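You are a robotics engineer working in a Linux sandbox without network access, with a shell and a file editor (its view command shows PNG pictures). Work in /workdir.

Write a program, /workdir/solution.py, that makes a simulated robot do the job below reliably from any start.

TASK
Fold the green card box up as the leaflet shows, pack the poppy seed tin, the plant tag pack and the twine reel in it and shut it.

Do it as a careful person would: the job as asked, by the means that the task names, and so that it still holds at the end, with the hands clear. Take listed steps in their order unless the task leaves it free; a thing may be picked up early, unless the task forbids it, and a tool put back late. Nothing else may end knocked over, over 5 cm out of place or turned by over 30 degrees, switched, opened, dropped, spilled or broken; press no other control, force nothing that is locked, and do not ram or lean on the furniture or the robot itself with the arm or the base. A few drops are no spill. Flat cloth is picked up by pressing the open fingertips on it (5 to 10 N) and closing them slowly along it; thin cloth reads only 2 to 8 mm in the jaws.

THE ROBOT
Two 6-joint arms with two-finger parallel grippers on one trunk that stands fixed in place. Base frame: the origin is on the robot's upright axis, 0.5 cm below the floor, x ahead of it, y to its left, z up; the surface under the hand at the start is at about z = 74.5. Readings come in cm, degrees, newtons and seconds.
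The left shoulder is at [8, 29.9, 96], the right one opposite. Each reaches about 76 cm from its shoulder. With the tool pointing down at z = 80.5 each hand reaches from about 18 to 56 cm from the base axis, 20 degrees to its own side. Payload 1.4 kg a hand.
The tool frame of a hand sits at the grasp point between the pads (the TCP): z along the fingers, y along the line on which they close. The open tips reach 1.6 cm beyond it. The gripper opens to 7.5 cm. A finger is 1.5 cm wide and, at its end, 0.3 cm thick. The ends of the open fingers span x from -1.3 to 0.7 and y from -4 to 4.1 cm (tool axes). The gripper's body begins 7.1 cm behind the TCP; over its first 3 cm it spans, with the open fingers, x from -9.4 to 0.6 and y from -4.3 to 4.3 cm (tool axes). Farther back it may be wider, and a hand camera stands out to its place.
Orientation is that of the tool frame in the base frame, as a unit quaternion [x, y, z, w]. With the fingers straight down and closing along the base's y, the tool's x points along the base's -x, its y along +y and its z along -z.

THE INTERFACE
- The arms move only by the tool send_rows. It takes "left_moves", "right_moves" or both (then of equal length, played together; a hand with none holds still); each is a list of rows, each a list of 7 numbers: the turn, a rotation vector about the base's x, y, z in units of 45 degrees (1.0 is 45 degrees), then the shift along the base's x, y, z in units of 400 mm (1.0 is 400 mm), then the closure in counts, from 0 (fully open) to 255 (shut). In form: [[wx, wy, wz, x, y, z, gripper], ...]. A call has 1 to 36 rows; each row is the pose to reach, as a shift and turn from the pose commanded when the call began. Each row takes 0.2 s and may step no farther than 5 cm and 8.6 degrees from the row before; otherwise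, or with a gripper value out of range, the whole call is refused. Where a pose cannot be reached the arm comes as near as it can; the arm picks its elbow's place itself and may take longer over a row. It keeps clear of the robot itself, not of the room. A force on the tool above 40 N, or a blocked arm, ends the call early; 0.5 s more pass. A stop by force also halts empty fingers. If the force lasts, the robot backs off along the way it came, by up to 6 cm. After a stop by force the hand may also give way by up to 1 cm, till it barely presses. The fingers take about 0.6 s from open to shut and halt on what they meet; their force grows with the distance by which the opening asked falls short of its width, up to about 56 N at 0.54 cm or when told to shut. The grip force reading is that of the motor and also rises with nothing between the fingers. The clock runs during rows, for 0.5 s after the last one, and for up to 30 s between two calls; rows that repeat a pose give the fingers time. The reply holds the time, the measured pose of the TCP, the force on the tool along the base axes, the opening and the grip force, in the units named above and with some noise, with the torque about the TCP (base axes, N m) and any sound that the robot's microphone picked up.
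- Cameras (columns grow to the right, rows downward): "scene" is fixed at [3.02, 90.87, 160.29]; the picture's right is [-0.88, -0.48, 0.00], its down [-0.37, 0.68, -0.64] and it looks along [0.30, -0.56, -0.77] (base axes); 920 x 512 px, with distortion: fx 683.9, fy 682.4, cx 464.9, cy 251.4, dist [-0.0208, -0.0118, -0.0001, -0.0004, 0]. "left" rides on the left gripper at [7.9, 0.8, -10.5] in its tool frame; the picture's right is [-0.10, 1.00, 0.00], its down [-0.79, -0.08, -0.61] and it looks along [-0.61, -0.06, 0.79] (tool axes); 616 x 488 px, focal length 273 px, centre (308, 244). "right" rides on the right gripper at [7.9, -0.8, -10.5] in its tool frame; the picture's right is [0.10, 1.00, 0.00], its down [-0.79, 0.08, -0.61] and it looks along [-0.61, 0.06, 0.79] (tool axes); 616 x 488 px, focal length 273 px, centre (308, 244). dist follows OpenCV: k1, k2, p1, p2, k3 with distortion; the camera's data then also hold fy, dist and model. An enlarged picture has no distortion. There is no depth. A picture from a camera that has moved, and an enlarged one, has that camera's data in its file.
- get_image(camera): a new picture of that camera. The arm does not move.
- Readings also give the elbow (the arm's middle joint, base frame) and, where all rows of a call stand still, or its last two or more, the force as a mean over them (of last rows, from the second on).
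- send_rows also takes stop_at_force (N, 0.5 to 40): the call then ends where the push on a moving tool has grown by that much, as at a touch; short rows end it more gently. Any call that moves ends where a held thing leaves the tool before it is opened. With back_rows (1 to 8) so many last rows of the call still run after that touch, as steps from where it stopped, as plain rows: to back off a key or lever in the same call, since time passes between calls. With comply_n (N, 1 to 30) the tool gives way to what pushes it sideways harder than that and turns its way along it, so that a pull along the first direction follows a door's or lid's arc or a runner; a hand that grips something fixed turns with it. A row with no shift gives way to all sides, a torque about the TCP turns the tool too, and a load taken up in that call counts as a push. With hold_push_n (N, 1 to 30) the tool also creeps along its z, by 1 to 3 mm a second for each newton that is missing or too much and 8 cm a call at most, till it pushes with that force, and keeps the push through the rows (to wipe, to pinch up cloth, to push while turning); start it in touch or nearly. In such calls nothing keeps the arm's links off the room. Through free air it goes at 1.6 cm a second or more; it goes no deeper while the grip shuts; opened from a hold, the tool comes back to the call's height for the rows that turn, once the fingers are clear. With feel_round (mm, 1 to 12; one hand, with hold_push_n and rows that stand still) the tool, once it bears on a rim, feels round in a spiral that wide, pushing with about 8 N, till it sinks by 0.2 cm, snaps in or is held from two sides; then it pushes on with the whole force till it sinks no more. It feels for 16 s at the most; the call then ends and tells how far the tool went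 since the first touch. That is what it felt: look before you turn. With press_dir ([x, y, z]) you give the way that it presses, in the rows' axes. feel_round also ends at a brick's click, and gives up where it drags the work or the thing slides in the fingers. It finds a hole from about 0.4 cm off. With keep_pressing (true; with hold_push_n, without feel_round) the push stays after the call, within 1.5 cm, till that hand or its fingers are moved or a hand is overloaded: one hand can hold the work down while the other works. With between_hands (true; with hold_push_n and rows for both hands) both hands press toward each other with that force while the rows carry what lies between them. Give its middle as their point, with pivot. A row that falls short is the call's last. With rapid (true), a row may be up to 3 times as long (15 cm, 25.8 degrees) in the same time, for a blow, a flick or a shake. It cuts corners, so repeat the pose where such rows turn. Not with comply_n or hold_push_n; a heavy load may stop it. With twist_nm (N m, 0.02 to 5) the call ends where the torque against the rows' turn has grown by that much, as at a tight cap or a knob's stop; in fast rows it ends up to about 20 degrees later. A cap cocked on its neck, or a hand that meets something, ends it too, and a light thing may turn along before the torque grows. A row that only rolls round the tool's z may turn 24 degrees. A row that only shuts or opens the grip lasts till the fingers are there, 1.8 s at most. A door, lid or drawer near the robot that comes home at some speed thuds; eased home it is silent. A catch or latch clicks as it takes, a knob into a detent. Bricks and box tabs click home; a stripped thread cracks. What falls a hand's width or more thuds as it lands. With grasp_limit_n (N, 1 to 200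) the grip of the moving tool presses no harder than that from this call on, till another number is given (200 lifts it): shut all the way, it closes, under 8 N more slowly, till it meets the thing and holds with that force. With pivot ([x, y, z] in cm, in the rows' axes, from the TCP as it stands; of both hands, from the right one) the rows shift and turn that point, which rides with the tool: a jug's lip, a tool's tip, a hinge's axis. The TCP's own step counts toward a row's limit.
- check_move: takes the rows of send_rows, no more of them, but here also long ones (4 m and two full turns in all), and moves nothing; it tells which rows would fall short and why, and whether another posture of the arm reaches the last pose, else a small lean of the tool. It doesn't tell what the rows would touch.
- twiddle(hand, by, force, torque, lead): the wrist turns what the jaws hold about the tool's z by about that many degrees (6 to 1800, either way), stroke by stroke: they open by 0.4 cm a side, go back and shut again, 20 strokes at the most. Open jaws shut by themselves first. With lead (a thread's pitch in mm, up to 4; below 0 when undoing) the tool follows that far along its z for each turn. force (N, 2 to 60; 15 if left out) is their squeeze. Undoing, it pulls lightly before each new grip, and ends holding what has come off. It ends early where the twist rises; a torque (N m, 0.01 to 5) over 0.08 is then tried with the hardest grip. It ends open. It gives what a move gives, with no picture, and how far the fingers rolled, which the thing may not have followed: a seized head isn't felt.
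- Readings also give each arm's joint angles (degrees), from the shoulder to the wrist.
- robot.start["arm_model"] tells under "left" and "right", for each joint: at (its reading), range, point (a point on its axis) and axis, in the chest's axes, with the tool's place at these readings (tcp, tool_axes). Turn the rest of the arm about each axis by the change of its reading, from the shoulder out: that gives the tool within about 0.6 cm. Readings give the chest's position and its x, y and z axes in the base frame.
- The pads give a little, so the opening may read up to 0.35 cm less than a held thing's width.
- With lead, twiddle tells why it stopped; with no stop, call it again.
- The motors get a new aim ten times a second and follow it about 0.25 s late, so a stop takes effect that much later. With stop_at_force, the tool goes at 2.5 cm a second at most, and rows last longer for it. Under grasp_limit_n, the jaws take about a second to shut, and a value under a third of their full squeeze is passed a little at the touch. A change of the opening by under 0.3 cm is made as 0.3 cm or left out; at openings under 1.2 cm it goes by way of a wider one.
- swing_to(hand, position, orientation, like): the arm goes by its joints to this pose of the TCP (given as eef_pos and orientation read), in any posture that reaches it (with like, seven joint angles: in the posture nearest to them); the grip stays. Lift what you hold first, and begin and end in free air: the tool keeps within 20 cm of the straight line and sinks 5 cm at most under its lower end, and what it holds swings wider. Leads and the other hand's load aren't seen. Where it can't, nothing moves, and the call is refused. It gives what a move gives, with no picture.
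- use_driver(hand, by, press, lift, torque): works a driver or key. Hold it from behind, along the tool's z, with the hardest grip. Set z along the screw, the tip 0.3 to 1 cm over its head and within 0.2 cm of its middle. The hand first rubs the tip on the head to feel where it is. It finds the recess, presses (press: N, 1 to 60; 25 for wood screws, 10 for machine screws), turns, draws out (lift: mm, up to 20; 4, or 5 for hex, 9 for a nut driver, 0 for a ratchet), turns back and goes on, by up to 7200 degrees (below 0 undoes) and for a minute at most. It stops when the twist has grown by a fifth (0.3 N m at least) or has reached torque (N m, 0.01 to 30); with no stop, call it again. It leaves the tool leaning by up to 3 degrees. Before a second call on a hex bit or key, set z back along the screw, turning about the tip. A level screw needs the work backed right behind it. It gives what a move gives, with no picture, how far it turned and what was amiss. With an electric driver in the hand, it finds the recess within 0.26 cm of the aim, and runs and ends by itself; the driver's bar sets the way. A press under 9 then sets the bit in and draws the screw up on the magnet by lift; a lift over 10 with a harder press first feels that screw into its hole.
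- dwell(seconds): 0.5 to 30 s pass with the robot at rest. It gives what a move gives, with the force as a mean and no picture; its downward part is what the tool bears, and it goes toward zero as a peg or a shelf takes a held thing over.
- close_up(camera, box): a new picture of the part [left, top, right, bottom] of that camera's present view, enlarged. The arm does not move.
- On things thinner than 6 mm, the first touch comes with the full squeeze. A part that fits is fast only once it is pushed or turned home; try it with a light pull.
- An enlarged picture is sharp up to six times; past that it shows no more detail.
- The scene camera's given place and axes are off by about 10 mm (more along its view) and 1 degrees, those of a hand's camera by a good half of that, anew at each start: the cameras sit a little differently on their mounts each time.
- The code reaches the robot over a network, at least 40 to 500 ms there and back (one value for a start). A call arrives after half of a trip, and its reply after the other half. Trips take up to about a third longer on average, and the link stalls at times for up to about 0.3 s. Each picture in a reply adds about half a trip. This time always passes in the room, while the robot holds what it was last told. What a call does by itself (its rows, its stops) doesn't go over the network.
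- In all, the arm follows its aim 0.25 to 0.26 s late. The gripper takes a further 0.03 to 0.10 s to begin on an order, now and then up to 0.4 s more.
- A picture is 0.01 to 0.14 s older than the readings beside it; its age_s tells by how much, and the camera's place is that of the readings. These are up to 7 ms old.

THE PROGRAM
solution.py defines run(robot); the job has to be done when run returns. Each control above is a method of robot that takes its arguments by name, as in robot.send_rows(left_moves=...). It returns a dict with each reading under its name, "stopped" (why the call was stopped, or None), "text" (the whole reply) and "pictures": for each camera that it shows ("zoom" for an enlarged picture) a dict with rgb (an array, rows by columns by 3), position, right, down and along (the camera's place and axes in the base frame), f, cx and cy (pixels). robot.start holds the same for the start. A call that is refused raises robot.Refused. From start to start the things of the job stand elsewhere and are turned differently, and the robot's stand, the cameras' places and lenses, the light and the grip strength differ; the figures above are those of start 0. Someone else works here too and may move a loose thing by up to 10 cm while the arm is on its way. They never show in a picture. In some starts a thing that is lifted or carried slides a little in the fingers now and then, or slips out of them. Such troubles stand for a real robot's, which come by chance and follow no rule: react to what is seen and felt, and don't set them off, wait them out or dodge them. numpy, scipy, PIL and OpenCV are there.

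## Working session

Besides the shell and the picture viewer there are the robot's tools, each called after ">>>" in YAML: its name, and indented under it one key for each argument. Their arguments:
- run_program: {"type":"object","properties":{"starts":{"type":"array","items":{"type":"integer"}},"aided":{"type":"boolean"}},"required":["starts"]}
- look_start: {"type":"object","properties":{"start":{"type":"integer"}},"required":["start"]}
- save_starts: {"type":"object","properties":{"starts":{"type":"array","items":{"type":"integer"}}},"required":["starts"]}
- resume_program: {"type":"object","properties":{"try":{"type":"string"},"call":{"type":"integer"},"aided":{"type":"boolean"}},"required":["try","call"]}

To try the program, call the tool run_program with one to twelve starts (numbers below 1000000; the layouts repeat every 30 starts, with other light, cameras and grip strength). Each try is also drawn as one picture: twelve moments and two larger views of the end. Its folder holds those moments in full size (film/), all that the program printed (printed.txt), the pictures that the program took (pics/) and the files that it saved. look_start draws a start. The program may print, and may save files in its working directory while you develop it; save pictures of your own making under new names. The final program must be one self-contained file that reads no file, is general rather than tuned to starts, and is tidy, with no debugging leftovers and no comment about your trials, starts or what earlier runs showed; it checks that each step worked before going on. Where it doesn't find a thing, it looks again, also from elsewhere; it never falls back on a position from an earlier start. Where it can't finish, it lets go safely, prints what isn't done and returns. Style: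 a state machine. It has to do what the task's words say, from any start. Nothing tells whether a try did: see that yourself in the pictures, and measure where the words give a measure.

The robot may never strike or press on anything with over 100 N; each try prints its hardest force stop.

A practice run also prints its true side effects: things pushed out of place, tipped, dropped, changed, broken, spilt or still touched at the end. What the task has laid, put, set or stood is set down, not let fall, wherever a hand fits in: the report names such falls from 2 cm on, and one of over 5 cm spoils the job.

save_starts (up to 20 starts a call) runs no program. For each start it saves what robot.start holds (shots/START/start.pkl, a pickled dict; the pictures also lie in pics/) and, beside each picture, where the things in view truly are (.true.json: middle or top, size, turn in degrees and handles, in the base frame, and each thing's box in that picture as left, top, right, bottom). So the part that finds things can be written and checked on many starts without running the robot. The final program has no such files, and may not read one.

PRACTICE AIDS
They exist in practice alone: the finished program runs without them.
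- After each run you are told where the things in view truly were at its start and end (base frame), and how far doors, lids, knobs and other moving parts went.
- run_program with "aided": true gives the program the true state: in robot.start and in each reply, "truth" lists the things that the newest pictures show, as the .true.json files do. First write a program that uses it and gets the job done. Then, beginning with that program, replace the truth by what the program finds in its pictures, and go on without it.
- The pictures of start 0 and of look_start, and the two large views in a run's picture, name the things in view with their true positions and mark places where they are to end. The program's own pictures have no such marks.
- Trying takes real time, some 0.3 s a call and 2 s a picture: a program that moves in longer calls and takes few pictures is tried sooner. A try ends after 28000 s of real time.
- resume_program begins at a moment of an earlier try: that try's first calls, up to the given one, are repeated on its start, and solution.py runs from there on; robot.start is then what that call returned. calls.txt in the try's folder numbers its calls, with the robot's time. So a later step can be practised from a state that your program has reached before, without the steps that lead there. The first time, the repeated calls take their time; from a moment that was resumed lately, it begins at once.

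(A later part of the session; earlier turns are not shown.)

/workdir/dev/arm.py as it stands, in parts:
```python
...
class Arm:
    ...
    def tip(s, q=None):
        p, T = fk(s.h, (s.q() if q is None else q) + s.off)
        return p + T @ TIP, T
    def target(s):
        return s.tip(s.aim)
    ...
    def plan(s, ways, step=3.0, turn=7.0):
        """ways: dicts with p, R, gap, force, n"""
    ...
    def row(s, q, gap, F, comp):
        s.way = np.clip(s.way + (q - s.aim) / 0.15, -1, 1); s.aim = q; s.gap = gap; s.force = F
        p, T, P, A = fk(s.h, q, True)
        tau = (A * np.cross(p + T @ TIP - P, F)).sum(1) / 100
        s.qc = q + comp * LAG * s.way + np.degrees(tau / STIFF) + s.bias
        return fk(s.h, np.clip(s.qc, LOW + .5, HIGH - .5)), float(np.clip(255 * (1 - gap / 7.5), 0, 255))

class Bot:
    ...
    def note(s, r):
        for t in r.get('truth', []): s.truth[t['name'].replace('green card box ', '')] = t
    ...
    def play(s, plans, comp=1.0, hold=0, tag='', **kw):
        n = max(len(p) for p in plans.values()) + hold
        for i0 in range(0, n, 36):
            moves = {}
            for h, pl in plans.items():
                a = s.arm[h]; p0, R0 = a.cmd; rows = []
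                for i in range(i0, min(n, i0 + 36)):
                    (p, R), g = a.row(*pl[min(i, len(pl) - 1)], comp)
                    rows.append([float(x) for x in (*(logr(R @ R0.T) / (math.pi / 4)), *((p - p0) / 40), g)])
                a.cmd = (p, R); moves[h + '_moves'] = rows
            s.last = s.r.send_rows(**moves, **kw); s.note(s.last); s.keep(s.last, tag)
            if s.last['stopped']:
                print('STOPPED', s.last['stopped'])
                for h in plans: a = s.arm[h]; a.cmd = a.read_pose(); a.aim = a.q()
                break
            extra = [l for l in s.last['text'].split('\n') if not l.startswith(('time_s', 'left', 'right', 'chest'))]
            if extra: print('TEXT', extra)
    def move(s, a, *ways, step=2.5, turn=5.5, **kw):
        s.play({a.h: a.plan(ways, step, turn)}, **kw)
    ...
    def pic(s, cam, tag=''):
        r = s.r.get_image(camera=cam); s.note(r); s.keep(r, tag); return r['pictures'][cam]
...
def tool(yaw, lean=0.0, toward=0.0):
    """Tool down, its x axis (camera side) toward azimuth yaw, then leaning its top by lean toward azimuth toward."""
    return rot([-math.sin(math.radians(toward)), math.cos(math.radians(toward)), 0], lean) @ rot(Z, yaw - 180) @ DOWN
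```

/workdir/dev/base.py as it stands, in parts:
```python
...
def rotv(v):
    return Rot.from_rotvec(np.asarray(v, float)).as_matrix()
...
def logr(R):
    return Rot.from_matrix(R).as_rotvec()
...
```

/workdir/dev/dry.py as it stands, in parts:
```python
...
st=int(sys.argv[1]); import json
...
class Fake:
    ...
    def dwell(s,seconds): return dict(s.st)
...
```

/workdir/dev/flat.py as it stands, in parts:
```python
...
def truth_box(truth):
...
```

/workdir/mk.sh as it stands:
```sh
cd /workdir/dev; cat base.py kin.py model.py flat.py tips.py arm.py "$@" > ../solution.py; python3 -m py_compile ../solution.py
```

View /workdir/m.png

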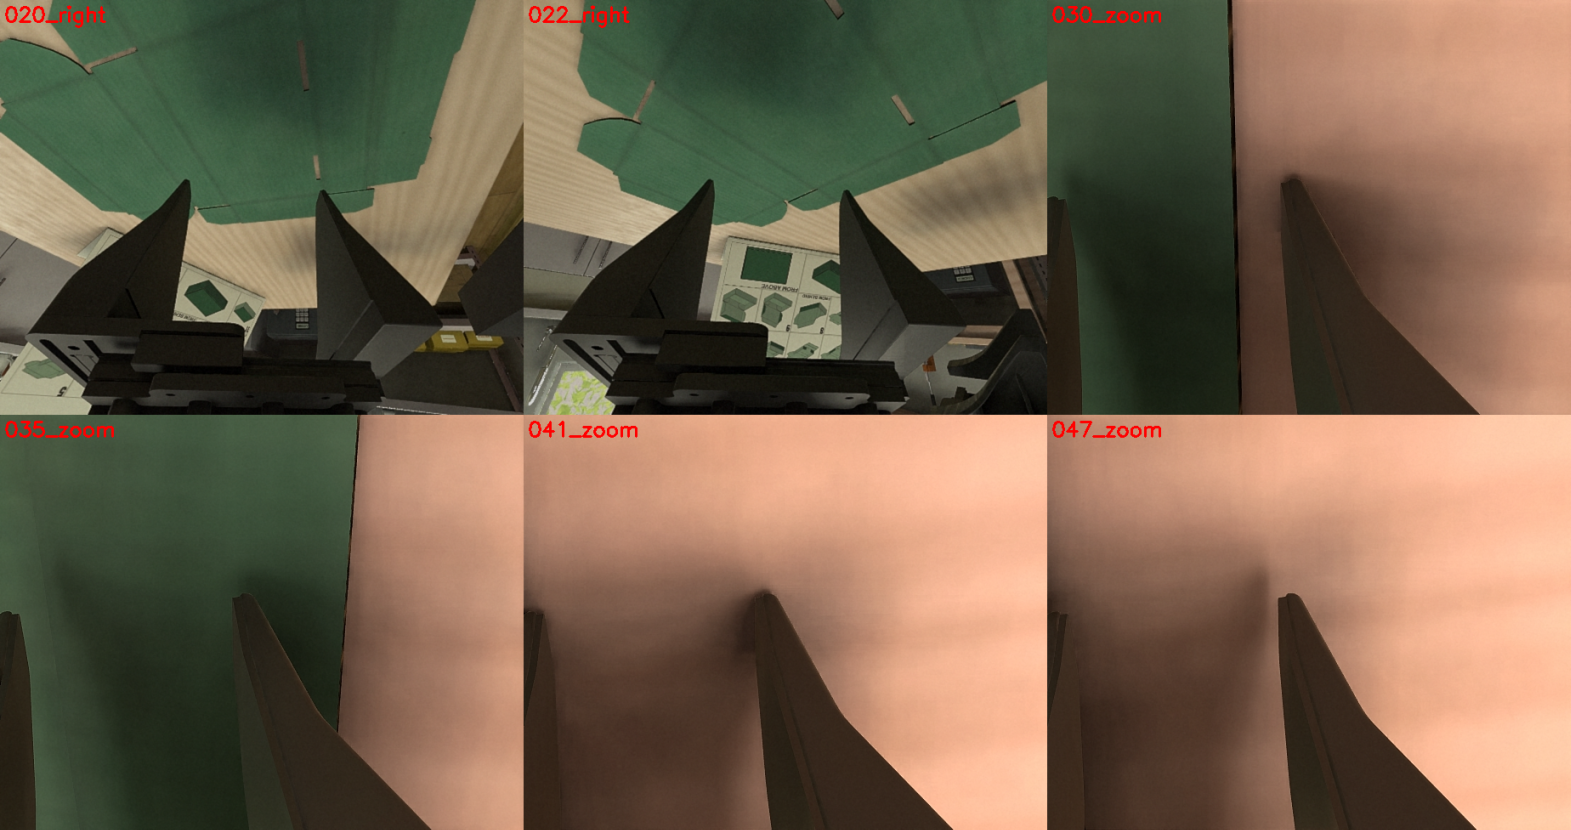

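```bash
cd /workdir; cat > dev/e2.py <<'E'
def main(b):
    np.set_printoptions(suppress=True, linewidth=200)
    Rb,pb=box=truth_box(b.r.start['truth'])
    W=lambda u,v,z: pb+Rb@[u,v,z]
    T=lambda y,l=0,t=0: Rb@tool(y,l,t)
    L,R=b.L,b.R
    L.off=np.array([0.4,-0.54,0.73,-0.29,0.87,-2.46]); R.off=np.array([-0.05,-0.29,0.8,-0.2,1.01,0.73])
    b.move(L,dict(p=W(-3,18,10),R=T(180,0,90)))
    b.move(R,dict(p=W(0,0,8),R=T(180,42,-90),gap=0),dict(p=W(0,1,2)),hold=1)
    b.move(R,dict(p=W(0,1,.3),n=2),dict(force=[0,0,-15],n=2))
    gap=3.0; f=8
    def P(v,z,al): 
        R_=T(180,al,90); return dict(p=W(0,v,z)-R_[:,1]*gap/2,R=R_)
    def show(tag):
        p,R_=L.tip(); e=p-L.target()[0]; p=Rb.T@(p+R_[:,1]*gap/2-pb); r=b.last
        print(tag,p.round(2),(Rb.T@e).round(2),'F',r['left_ft_force'],'ang',b.truth['left side']['now'],b.truth['green card box']['tilt'],b.truth['green card box']['centre'])
    b.move(L,dict(**P(14.8,2,0),gap=gap),hold=1)
    b.move(L,dict(**P(14.8,-.1,0),n=3),hold=1); show('down')
    b.play({'left':L.plan([dict(**P(14.4,-.1,0),force=Rb@[0,-f,-1],n=4)]),'right':R.plan([dict(force=Rb@[0,3,-15],n=4)])},hold=1); show('push')
    for th in (4,10,16,22,30,38,46):
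        t=math.radians(th)
        b.move(L,dict(**P(9.66+4.73*math.cos(t),4.73*math.sin(t)-.1,0),force=Rb@[0,-f*math.cos(t)-2*math.sin(t),-f*math.sin(t)+2*math.cos(t)],n=2),hold=1); show('th %s'%th)
    b.pic('left')
    b.move(L,dict(force=Rb@[0,-2.5,0],n=2)); show('relax')
    b.move(L,dict(**P(13.0,2.8,30))); show('lean')
    for th in (60,75,90,105,120,135):
        t=math.radians(th); r=3.5
        b.move(L,dict(**P(9.66+r*math.cos(t)+.15*math.sin(t),r*math.sin(t)-.15*math.cos(t),30),force=Rb@[0,-2*math.sin(t),2*math.cos(t)],n=3),hold=1); show('th %s'%th)
        if th in (75,90,105,120,135):
            if th==90: b.pic('left')
            t=math.radians(th-60)
            b.move(L,dict(**P(9.66+r*math.cos(t)+.15*math.sin(t),max(1,r*math.sin(t)),40),force=[0,0,0],n=4),hold=3); show('  rel')
    b.move(L,dict(**P(17,4,30)),hold=5); show('off')
    b.last=b.r.dwell(seconds=20); b.note(b.last); show('wait')
    b.pic('left'); b.pic('right')
E
bash mk.sh e2.py; python3 dev/dry.py 18
```

```text
Traceback (most recent call last):
  File "/workdir/dev/dry.py", line 29, in <module>
    with contextlib.redirect_stdout(io.StringIO()): main(Bot(f))
                                                    ~~~~^^^^^^^^
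  File "<string>", line 358, in main
  File "<string>", line 307, in move
  File "<string>", line 299, in play
  File "/workdir/dev/dry.py", line 16, in send_rows
    assert np.linalg.norm(p1-p)<5 and np.degrees(np.linalg.norm(logr(R1@R.T)))<8.6,('step',np.linalg.norm(p1-p),np.degrees(np.linalg.norm(logr(R1@R.T))))
           ^^^^^^^^^^^^^^^^^^^^^^^^^^^^^^^^^^^^^^^^^^^^^^^^^^^^^^^^^^^^^^^^^^^^^^^
AssertionError: ('step', np.float64(5.026403813668416), np.float64(8.180243293635197))
```

>>> run_program:
  starts: [18]
  aided: true

```text
start 18: the program crashed; ended at 7 s after 3 calls; force stops 0; side effects: none; picture: runs/010_start18/film.png
truly, at the start (base frame, cm): green card box middle [41.2, 8.8, 75.0], turned -92.0 degrees; poppy seed tin middle [31.7, -19.6, 76.2], turned -86.0 degrees; green card box inside top [41.4, 8.8, 75.2], turned -92.0 degrees; plant tag pack middle [39.7, -19.0, 76.3], turned -82.0 degrees; twine reel middle [47.7, -18.4, 76.3], turned -86.0 degrees; green card box inner wall middle [26.8, 9.3, 75.0], turned to 0.0 degrees (shut 90.0, open 0.0); green card box wall top middle [29.5, 9.2, 75.0], turned to -0.0 degrees (shut 90.0, open 0.0); green card box front wall middle [32.2, 9.1, 75.0], turned to -0.0 degrees (shut 90.0, open 0.0); goods tray middle [39.7, -19.0, 75.5], turned -86.0 degrees; green card box right front ear middle [31.6, -2.9, 75.0], turned to -0.0 degrees (shut 90.0, open 0.0); green card box right side middle [40.8, -3.2, 75.0], turned to 0.0 degrees (shut 90.0, open 0.0); green card box left front ear middle [32.3, 21.1, 75.0], turned to -0.0 degrees (shut 90.0, open 0.0); green card box left side middle [41.6, 20.8, 75.0], turned to 0.0 degrees (shut 90.0, open 0.0); green card box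 back wall middle [50.2, 8.5, 75.0], turned to -0.0 degrees (shut 90.0, open 0.0); green card box right back ear middle [49.8, -3.5, 75.0], turned to 0.0 degrees (shut 90.0, open 0.0); green card box left back ear middle [50.5, 20.5, 75.0], turned to 0.0 degrees (shut 90.0, open 0.0)
truly, at the end (base frame, cm): green card box middle [41.2, 8.8, 75.0], turned -92.0 degrees; poppy seed tin middle [31.7, -19.6, 76.2], turned -86.0 degrees; green card box inside top [41.4, 8.8, 75.2], turned -92.0 degrees; plant tag pack middle [39.7, -19.0, 76.3], turned -82.0 degrees; twine reel middle [47.7, -18.4, 76.3], turned -86.0 degrees; green card box back wall middle [50.2, 8.5, 75.0], turned to -0.0 degrees (shut 90.0, open 0.0); green card box front wall middle [32.2, 9.1, 75.0], turned to -0.0 degrees (shut 90.0, open 0.0); green card box right side middle [40.8, -3.2, 75.0], turned to 0.0 degrees (shut 90.0, open 0.0); green card box wall top middle [29.5, 9.2, 75.0], turned to -0.0 degrees (shut 90.0, open 0.0); green card box left side middle [41.6, 20.8, 75.0], turned to 0.0 degrees (shut 90.0, open 0.0); green card box left front ear middle [32.3, 21.1, 75.0], turned to -0.0 degrees (shut 90.0, open 0.0); green card box right back ear middle [49.8, -3.5, 75.0], turned to 0.0 degrees (shut 90.0, open 0.0); green card box inner wall middle [26.8, 9.3, 75.0], turned to 0.0 degrees (shut 90.0, open 0.0); green card box left back ear middle [50.5, 20.5, 75.0], turned to 0.0 degrees (shut 90.0, open 0.0); green card box right front ear middle [31.6, -2.9, 75.0], turned to -0.0 degrees (shut 90.0, open 0.0); green card box lid middle [58.7, 8.2, 75.0], turned to -0.0 degrees (shut 90.0, open 0.0)
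truly, parts that move: green card box inner wall turns from 90 (shut) to 0 (open) degrees: 0 at the start, 0 to 0 on the way, 0 at the end; green card box wall top turns from 90 (shut) to 0 (open) degrees: -0 at the start, -0 to -0 on the way, -0 at the end; green card box front wall turns from 90 (shut) to 0 (open) degrees: -0 at the start, -0 to -0 on the way, -0 at the end; green card box right front ear turns from 90 (shut) to 0 (open) degrees: -0 at the start, -0 to -0 on the way, -0 at the end; green card box right side turns from 90 (shut) to 0 (open) degrees: 0 at the start, 0 to 0 on the way, 0 at the end; green card box left front ear turns from 90 (shut) to 0 (open) degrees: -0 at the start, -0 to -0 on the way, -0 at the end; green card box left side turns from 90 (shut) to 0 (open) degrees: 0 at the start, 0 to 0 on the way, 0 at the end; green card box back wall turns from 90 (shut) to 0 (open) degrees: -0 at the start, -0 to -0 on the way, -0 at the end
Traceback (most recent call last):
  File "solution.py", line 66, in run
    main(Bot(robot))
    ~~~~^^^^^^^^^^^^
  File "solution.py", line 358, in main
    b.move(R,dict(p=W(0,1,.3),n=2),dict(force=[0,0,-15],n=2))
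    ~~~~~~^^^^^^^^^^^^^^^^^^^^^^^^^^^^^^^^^^^^^^^^^^^^^^^^^^^
  File "solution.py", line 307, in move
    s.play({a.h: a.plan(ways, step, turn)}, **kw)
    ~~~~~~^^^^^^^^^^^^^^^^^^^^^^^^^^^^^^^^^^^^^^^
  File "solution.py", line 299, in play
    s.last = s.r.send_rows(**moves, **kw); s.note(s.last); s.keep(s.last, tag)
             ~~~~~~~~~~~~~^^^^^^^^^^^^^^^
Refused: row 3 steps farther than a row can; nothing moved
```

```bash
cd /workdir; python3 - <<'E'
s=open('dev/arm.py').read()
a=s.index("        n = max(len(p) for p in plans.values()) + hold"); b=s.index("            s.last = s.r.send_rows")
s=s[:a]+'''        steps = []; last = {h: (s.arm[h].cmd, 255 * (1 - s.arm[h].gap / 7.5)) for h in plans}
        for i in range(max(len(p) for p in plans.values()) + hold):
            now = {h: s.arm[h].row(*pl[min(i, len(pl) - 1)], comp) for h, pl in plans.items()}
            d = {h: (now[h][0][0] - last[h][0][0], logr(now[h][0][1] @ last[h][0][1].T), now[h][1] - last[h][1]) for h in plans}
            k = max(max(1, math.ceil(np.linalg.norm(x[0]) / 4.6), math.ceil(math.degrees(np.linalg.norm(x[1])) / 8.2)) for x in d.values())
            for t in np.arange(1, k + 1) / k:
                steps.append({h: (last[h][0][0] + d[h][0] * t, rotv(d[h][1] * t) @ last[h][0][1], min(255, max(0, last[h][1] + d[h][2] * t))) for h in plans})
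            last = now
        for i0 in range(0, len(steps), 36):
            moves = {}; part = steps[i0:i0 + 36]
            for h in plans:
                a = s.arm[h]; p0, R0 = a.cmd
                moves[h + '_moves'] = [[float(x) for x in (*(logr(R @ R0.T) / (math.pi / 4)), *((p - p0) / 40), g)] for p, R, g in (st[h] for st in part)]
                a.cmd = part[-1][h][:2]
'''+s[b:]
open('dev/arm.py','w').write(s)
E
bash mk.sh e2.py; python3 dev/dry.py 18
```

```text
ok 27 calls 48 s
```

>>> run_program:
  starts: [18]
  aided: true

```text
start 18: the program ran to its end; ended at 67 s after 32 calls; force stops 0; side effects: swap box is still touched; picture: runs/011_start18/film.png
truly, at the start (base frame, cm): green card box middle [41.2, 8.8, 75.0], turned -92.0 degrees; poppy seed tin middle [31.7, -19.6, 76.2], turned -86.0 degrees; green card box inside top [41.4, 8.8, 75.2], turned -92.0 degrees; plant tag pack middle [39.7, -19.0, 76.3], turned -82.0 degrees; twine reel middle [47.7, -18.4, 76.3], turned -86.0 degrees; green card box inner wall middle [26.8, 9.3, 75.0], turned to 0.0 degrees (shut 90.0, open 0.0); green card box wall top middle [29.5, 9.2, 75.0], turned to -0.0 degrees (shut 90.0, open 0.0); green card box front wall middle [32.2, 9.1, 75.0], turned to -0.0 degrees (shut 90.0, open 0.0); goods tray middle [39.7, -19.0, 75.5], turned -86.0 degrees; green card box right front ear middle [31.6, -2.9, 75.0], turned to -0.0 degrees (shut 90.0, open 0.0); green card box right side middle [40.8, -3.2, 75.0], turned to 0.0 degrees (shut 90.0, open 0.0); green card box left front ear middle [32.3, 21.1, 75.0], turned to -0.0 degrees (shut 90.0, open 0.0); green card box left side middle [41.6, 20.8, 75.0], turned to 0.0 degrees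 (shut 90.0, open 0.0); green card box back wall middle [50.2, 8.5, 75.0], turned to -0.0 degrees (shut 90.0, open 0.0); green card box right back ear middle [49.8, -3.5, 75.0], turned to 0.0 degrees (shut 90.0, open 0.0); green card box left back ear middle [50.5, 20.5, 75.0], turned to 0.0 degrees (shut 90.0, open 0.0)
truly, at the end (base frame, cm): green card box middle [41.2, 8.9, 75.0], turned -92.0 degrees; poppy seed tin middle [31.7, -19.6, 76.2], turned -86.0 degrees; green card box inside top [41.4, 8.9, 75.2], turned -92.0 degrees; plant tag pack middle [39.7, -19.0, 76.3], turned -82.0 degrees; twine reel middle [47.7, -18.4, 76.3], turned -86.0 degrees; green card box left side middle [41.6, 21.0, 75.0], turned to 0.0 degrees (shut 90.0, open 0.0); green card box back wall middle [50.2, 8.7, 75.0], turned to 0.0 degrees (shut 90.0, open 0.0); green card box front wall middle [32.2, 9.2, 75.1], turned to 0.0 degrees (shut 90.0, open 0.0); green card box left back ear middle [50.5, 20.7, 75.1], turned to 0.0 degrees (shut 90.0, open 0.0); green card box right side middle [40.8, -3.1, 75.1], turned to 0.0 degrees (shut 90.0, open 0.0); green card box left front ear middle [32.3, 21.2, 75.1], turned to 0.0 degrees (shut 90.0, open 0.0); green card box wall top middle [29.5, 9.3, 75.1], turned to -0.0 degrees (shut 90.0, open 0.0); green card box right back ear middle [49.8, -3.3, 75.1], turned to 0.0 degrees (shut 90.0, open 0.0); green card box inner wall middle [26.8, 9.4, 75.1], turned to -0.0 degrees (shut 90.0, open 0.0); green card box right front ear middle [31.6, -2.8, 75.1], turned to 0.0 degrees (shut 90.0, open 0.0); green card box lid middle [58.7, 8.4, 75.0], turned to -0.0 degrees (shut 90.0, open 0.0)
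truly, parts that move: green card box inner wall turns from 90 (shut) to 0 (open) degrees: 0 at the start, 0 to 0 on the way, -0 at the end; green card box wall top turns from 90 (shut) to 0 (open) degrees: -0 at the start, -0 to -0 on the way, -0 at the end; green card box front wall turns from 90 (shut) to 0 (open) degrees: -0 at the start, -0 to -0 on the way, 0 at the end; green card box right front ear turns from 90 (shut) to 0 (open) degrees: -0 at the start, -0 to -0 on the way, 0 at the end; green card box right side turns from 90 (shut) to 0 (open) degrees: 0 at the start, 0 to 0 on the way, 0 at the end; green card box left front ear turns from 90 (shut) to 0 (open) degrees: -0 at the start, -0 to -0 on the way, 0 at the end; green card box left side turns from 90 (shut) to 0 (open) degrees: 0 at the start, 0 to 0 on the way, 0 at the end; green card box back wall turns from 90 (shut) to 0 (open) degrees: -0 at the start, -0 to -0 on the way, 0 at the end
down [-0.32 14.82  0.14] [-0.31  0.02  0.25] F [0.8, 0.8, 4.5] ang -0.0 0 [41.2, 8.8, 75.0]
push [-0.21 13.92  0.14] [-0.2  -0.48  0.28] F [-3.3, 8.7, 4.3] ang -0.0 0 [41.2, 8.8, 75.0]
th 4 [-0.19 13.91  0.27] [-0.17 -0.47  0.08] F [1.7, 8.1, -1.5] ang 0.0 0 [41.2, 8.8, 75.0]
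th 10 [-0.27  9.95  1.01] [-0.26 -4.35  0.51] F [0.8, 0.2, -0.7] ang -0.0 0 [41.2, 8.8, 75.0]
th 16 [-0.27  9.8   1.08] [-0.26 -4.39  0.1 ] F [0.2, -0.3, -1.1] ang 0.0 0 [41.2, 8.8, 75.0]
th 22 [-0.    9.65  1.43] [ 0.01 -4.38 -0.02] F [-0.3, 0.9, -1.9] ang 0.0 0 [41.2, 8.8, 75.0]
th 30 [-0.02  9.44  1.82] [-0.02 -4.3  -0.22] F [-0.2, 1.0, -1.8] ang 0.0 0 [41.2, 8.8, 75.0]
th 38 [-0.1   9.13  2.12] [-0.1  -4.24 -0.47] F [0.2, 0.7, -2.0] ang 0.0 0 [41.2, 8.8, 75.0]
th 46 [-0.03  8.98  2.47] [-0.02 -3.95 -0.62] F [1.2, 0.5, -1.8] ang 0.0 0 [41.2, 8.8, 75.0]
relax [-0.24 10.56  3.09] [-0.23 -2.38 -0.1 ] F [0.2, -0.5, -2.0] ang 0.0 0 [41.2, 8.8, 75.0]
lean [-0.04 12.21  3.13] [-0.04 -0.77  0.36] F [-0.6, -0.3, 1.3] ang 0.0 0 [41.2, 8.9, 75.0]
th 60 [-0.34 10.73  3.13] [-0.32 -0.78  0.23] F [3.4, -0.1, -1.6] ang 0.0 0 [41.2, 8.9, 75.0]
th 75 [-0.32  9.88  3.54] [-0.3  -0.8   0.25] F [3.8, 1.0, -1.2] ang 0.0 0 [41.2, 8.9, 75.0]
  rel [-0.11 13.18  0.95] [-0.12  0.09 -0.05] F [-4.6, -1.7, 0.7] ang 0.0 0 [41.2, 8.9, 75.0]
th 90 [-0.46  8.85  3.6 ] [-0.45 -0.93  0.14] F [0.4, 0.4, -2.3] ang 0.0 0 [41.2, 8.9, 75.0]
  rel [-0.01 12.98  1.8 ] [-0.02  0.21  0.04] F [-3.6, -0.7, 0.9] ang 0.0 0 [41.2, 8.9, 75.0]
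th 105 [-0.39  7.89  3.41] [-0.38 -0.98  0.03] F [-0.5, 0.8, -2.0] ang 0.0 0 [41.2, 8.9, 75.0]
  rel [-0.08 12.29  2.38] [-0.08  0.04 -0.1 ] F [-3.2, -1.2, 1.3] ang 0.0 0 [41.2, 8.9, 75.0]
th 120 [-0.51  7.18  2.9 ] [-0.51 -0.84 -0.18] F [0.2, -0.5, -1.7] ang 0.0 0 [41.2, 8.9, 75.0]
  rel [ 0.05 11.55  2.93] [ 0.04 -0.   -0.11] F [-2.1, -0.7, 1.0] ang 0.0 0 [41.2, 8.9, 75.0]
th 135 [-0.38  6.73  2.17] [-0.38 -0.55 -0.39] F [1.1, -0.1, -1.0] ang 0.0 0 [41.2, 8.9, 75.0]
  rel [ 0.16 10.78  3.33] [ 0.15  0.06 -0.06] F [-2.6, -1.4, 1.3] ang 0.0 0 [41.2, 8.9, 75.0]
off [-0.1  17.26  3.78] [-0.11  0.26 -0.21] F [1.6, 0.7, -2.3] ang 0.0 0 [41.2, 8.9, 75.0]
wait [-0.1  17.26  3.78] [-0.11  0.26 -0.21] F [0.0, -0.4, -2.7] ang 0.0 0 [41.2, 8.9, 75.0]
```

```bash
cd /workdir && ls && ls dev runs && wc -l dev/*.py && cat mk.sh && cat dev/base.py dev/kin.py dev/model.py
```

```text
__pycache__
dev
last.py
m.png
mk.sh
mont.py
pics
rect.png
runs
shots
solution.py
start0
dev:
arm.py
base.py
cal1.py
cal2.py
cal3.py
cal4.py
dry.py
e1.py
e2.py
flat.py
kin.py
model.py
rect.py
tips.py

runs:
003_start0
004_start0
005_start0
006_start18
007_start10
007_start18
008_start18
009_start18
010_start18
011_start18
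  128 dev/arm.py
   68 dev/base.py
   23 dev/cal1.py
   35 dev/cal2.py
   17 dev/cal3.py
   15 dev/cal4.py
   30 dev/dry.py
   21 dev/e1.py
   35 dev/e2.py
   73 dev/flat.py
   44 dev/kin.py
   27 dev/model.py
    3 dev/rect.py
   13 dev/tips.py
  532 total
cd /workdir/dev; cat base.py kin.py model.py flat.py tips.py arm.py "$@" > ../solution.py; python3 -m py_compile ../solution.py
import math, time, pickle
import numpy as np
import cv2
from scipy.spatial.transform import Rotation as Rot

def rotv(v):
    return Rot.from_rotvec(np.asarray(v, float)).as_matrix()
def rot(axis, deg):
    a = np.asarray(axis, float)
    return rotv(a / np.linalg.norm(a) * math.radians(deg))
def logr(R):
    return Rot.from_matrix(R).as_rotvec()
DOWN = np.diag([-1.0, 1.0, -1.0])
X, Y, Z = np.eye(3)
LOG = []

class Bot:
    def __init__(s, robot):
        s.r = robot; s.last = robot.start
        s.grip = {h: 255 * (1 - robot.start[h + "_opening"] / 7.5) for h in ("left", "right")}
        s.grip = {h: float(np.clip(g, 0, 255)) for h, g in s.grip.items()}
        s.cmd = {h: s.pose(h) for h in ("left", "right")}
        s.keep(robot.start, 'start')
    def keep(s, r, tag):
        LOG.append((tag, {k: v for k, v in r.items() if k != 'pictures'}, {c: {a: b for a, b in p.items() if a != 'rgb'} for c, p in (r.get('pictures') or {}).items()}, {h:(c[0].copy(),c[1].copy()) for h,c in s.cmd.items()}))
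    def pose(s, h):
        return np.array(s.last[h + "_eef_pos"], float), Rot.from_quat(s.last[h + "_orientation"]).as_matrix()
    def path(s, h, ways, step=3.0, turn=7.0, hold=0, tag='', **kw):
        p0, R0 = s.cmd[h]; p, R, g = p0, R0, s.grip[h]
        rows = []; poses = []
        for w in ways:
            p1 = p if w[0] is None else np.array(w[0], float); R1 = R if w[1] is None else w[1]
            g1 = w[2] if len(w) > 2 and w[2] is not None else g
            rv = logr(R1 @ R.T)
            n = max(1, math.ceil(np.linalg.norm(p1 - p) / step), math.ceil(math.degrees(np.linalg.norm(rv)) / turn))
            if len(w) > 3: n = max(n, w[3])
            for i in range(1, n + 1):
                poses.append((p + (p1 - p) * i / n, rotv(rv * i / n) @ R, g + (g1 - g) * i / n))
            p, R, g = p1, R1, g1
        poses += [poses[-1]] * hold
        while poses:
            part, poses = poses[:36], poses[36:]
            p0, R0 = s.cmd[h]
            rows = [[*(logr(R @ R0.T) / (math.pi / 4)), *((p - p0) / 40), g] for p, R, g in part]
            t=time.time()
            s.last = s.r.send_rows(**{h + "_moves": [[float(x) for x in r] for r in rows]}, **kw)
            s.dt=time.time()-t
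            s.cmd[h] = part[-1][:2]; s.grip[h] = part[-1][2]
            if s.last["stopped"]:
                s.cmd[h] = s.pose(h)
            s.keep(s.last, tag)
            if s.last["stopped"]: break
        return s.last
    def go(s, h, p=None, R=None, g=None, **kw):
        return s.path(h, [(p, R, g)], **kw)
    def show(s, h, tag=''):
        p, R = s.pose(h); r = s.last
        print(tag, h[0], 't', r['time_s'], 'p', p, 'err', np.round(p - s.cmd[h][0], 2), np.round(np.degrees(logr(R @ s.cmd[h][1].T)), 1), 'F', r[h + '_ft_force'], 'M', r[h + '_moment'], 'op', r[h + '_opening'], r[h + '_gripper_force'], r['stopped'] or '')
    def pic(s, cam, tag=''):
        r = s.r.get_image(camera=cam); s.keep(r, tag); return r
    def zoom(s, cam, box, tag=''):
        r = s.r.close_up(camera=cam, box=box); s.keep(r, tag); return r

def run(robot):
    try:
        main(Bot(robot))
    finally:
        pickle.dump(LOG, open('log.pkl', 'wb'))
SIDE = {"left": 1.0, "right": -1.0}
LOW = np.array([-148.0, -88, 2, -88, 2, -118])
HIGH = np.array([173.0, 118, 175, 88, 178, 118])
FORE = math.hypot(24.5, 6.0)
FORE_ANG = math.atan2(6.0, 24.5)
def Rx(a): c, s = math.cos(a), math.sin(a); return np.array([[1, 0, 0], [0, c, -s], [0, s, c]])
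def Ry(a): c, s = math.cos(a), math.sin(a); return np.array([[c, 0, s], [0, 1, 0], [-s, 0, c]])
def Rz(a): c, s = math.cos(a), math.sin(a); return np.array([[c, -s, 0], [s, c, 0], [0, 0, 1]])
def joints_of(r, h):
    return np.delete(np.array(r[h + "_joint angles"], float), 2)
def fk(h, q, full=False):
    s = SIDE[h]; a = np.radians(np.asarray(q) - [0, 0, 90, 0, 90, 0])
    R = Rz(-s * a[0]); p0 = np.array([6.0, 30 * s, 96]); p1 = p0 + R @ [2.0, 0, 0]
    ay = R[:, 1]
    R = R @ Ry(a[1]); p2 = p1 + R @ [0, 0, 26.4]
    R = R @ Ry(a[2]); p3 = p2 + R @ [24.5, 0, 6]
    R = R @ Ry(a[3]); p4 = p3 + R @ [7.4, 0, 0]
    a5 = s * R[:, 2]
    R = R @ Rz(s * a[4]) @ Rx(-s * a[5])
    p = p4 + R @ [16.63, 0, -4.4]
    T = R @ Ry(math.pi / 2)
    if full:
        return p, T, np.array([p0, p1, p2, p3, p4, p4]), np.array([-s * Z, ay, ay, ay, a5, -s * R[:, 0]])
    return p, T
def ik(h, p, T):
    """Joint angles for a tool pose and the least margin (degrees) to a joint's limit."""
    s = SIDE[h]
    w = p - 16.63 * T[:, 2] - 4.4 * T[:, 0] - [6.0, 30 * s, 96]
    yaw = math.atan2(w[1], w[0])
    R = Rz(-yaw) @ T @ Ry(-math.pi / 2)
    pitch = math.atan2(-R[2, 0], R[0, 0])
    if pitch < -math.pi / 2: pitch += 2 * math.pi
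    side = math.asin(max(-1, min(1, R[1, 0])))
    M = Rz(-side) @ Ry(-pitch) @ R
    roll = math.atan2(M[2, 1], M[1, 1])
    r = math.hypot(w[0], w[1]) - 2 - 7.4 * math.cos(pitch); z = w[2] + 7.4 * math.sin(pitch)
    d = math.hypot(r, z)
    c = (d * d - 26.4 ** 2 - FORE ** 2) / (2 * 26.4 * FORE)
    if abs(c) >= 1: return None, -abs(d - 26.4 - FORE) * 3 - 10
    bend = math.acos(c)
    q2 = math.atan2(r, z) - math.atan2(FORE * math.sin(bend), 26.4 + FORE * c)
    q3 = bend - math.pi / 2 + FORE_ANG
    q = np.degrees([-s * yaw, q2, q3, pitch - q2 - q3, s * side, -s * roll]) + [0, 0, 90, 0, 90, 0]
    return q, min(np.min(q - LOW), np.min(HIGH - q), math.degrees(bend) - 10)
HALF = 0.15
def mirror(poly):
    return [(u, -v) for u, v in poly][::-1]
def both(half):
    return half + mirror(half)
_SIDE = [(6.32, 9.66), (6.32, 14.39), (-6.32, 14.39), (-6.32, 9.66)]
_FEAR = [(-6.32, 10.01), (-6.32, 14.19), (-10.25, 14.19), (-12.23, 13.17), (-12.23, 10.01)]
_BEAR = [(11.7, 10.01), (11.7, 13.22), (9.7, 14.2), (6.32, 14.2), (6.32, 10.01)]
_WING = [(22.97, 9.24), (21.44, 13.17), (16.25, 13.17), (14.83, 12.49), (13.57, 11.71), (12.65, 10.87), (12.14, 10.01), (11.96, 9.24)]
# name: parent, a point of the crease, its axis, outline (counter-clockwise, in the flat blank)
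PANELS = {
    "base": (None, None, None, both([(6.66, 9.66), (-6.66, 9.66)])),
    "side+": ("base", (0, 9.66), (1, 0), _SIDE),
    "side-": ("base", (0, -9.66), (-1, 0), mirror(_SIDE)),
    "fear+": ("side+", (-6.32, 0), (0, 1), _FEAR),
    "fear-": ("side-", (-6.32, 0), (0, 1), mirror(_FEAR)),
    "bear+": ("side+", (6.32, 0), (0, -1), _BEAR),
    "bear-": ("side-", (6.32, 0), (0, -1), mirror(_BEAR)),
    "front": ("base", (-6.66, 0), (0, 1), both([(-6.66, 9.8), (-11.36, 9.8)])),
    "top": ("front", (-11.36, 0), (0, 1), both([(-11.36, 9.38), (-12.04, 9.35)])),
    "inner": ("top", (-12.04, 0), (0, 1), both([(-12.04, 9.35), (-16.41, 9.07), (-16.41, 7.04), (-16.71, 6.89), (-16.71, 3.74), (-16.41, 3.57)])),
    "back": ("base", (6.66, 0), (0, -1), both([(11.37, 9.66), (6.66, 9.66)])),
    "lid": ("back", (11.37, 0), (0, -1), both([(23.71, 9.24), (11.37, 9.24)])),
    "wing+": ("lid", (0, 9.24), (1, 0), _WING),
    "wing-": ("lid", (0, -9.24), (-1, 0), mirror(_WING)),
    "tuck": ("lid", (23.71, 0), (0, -1), both([(27.53, 7.61), (23.71, 8.75)])),
}
```

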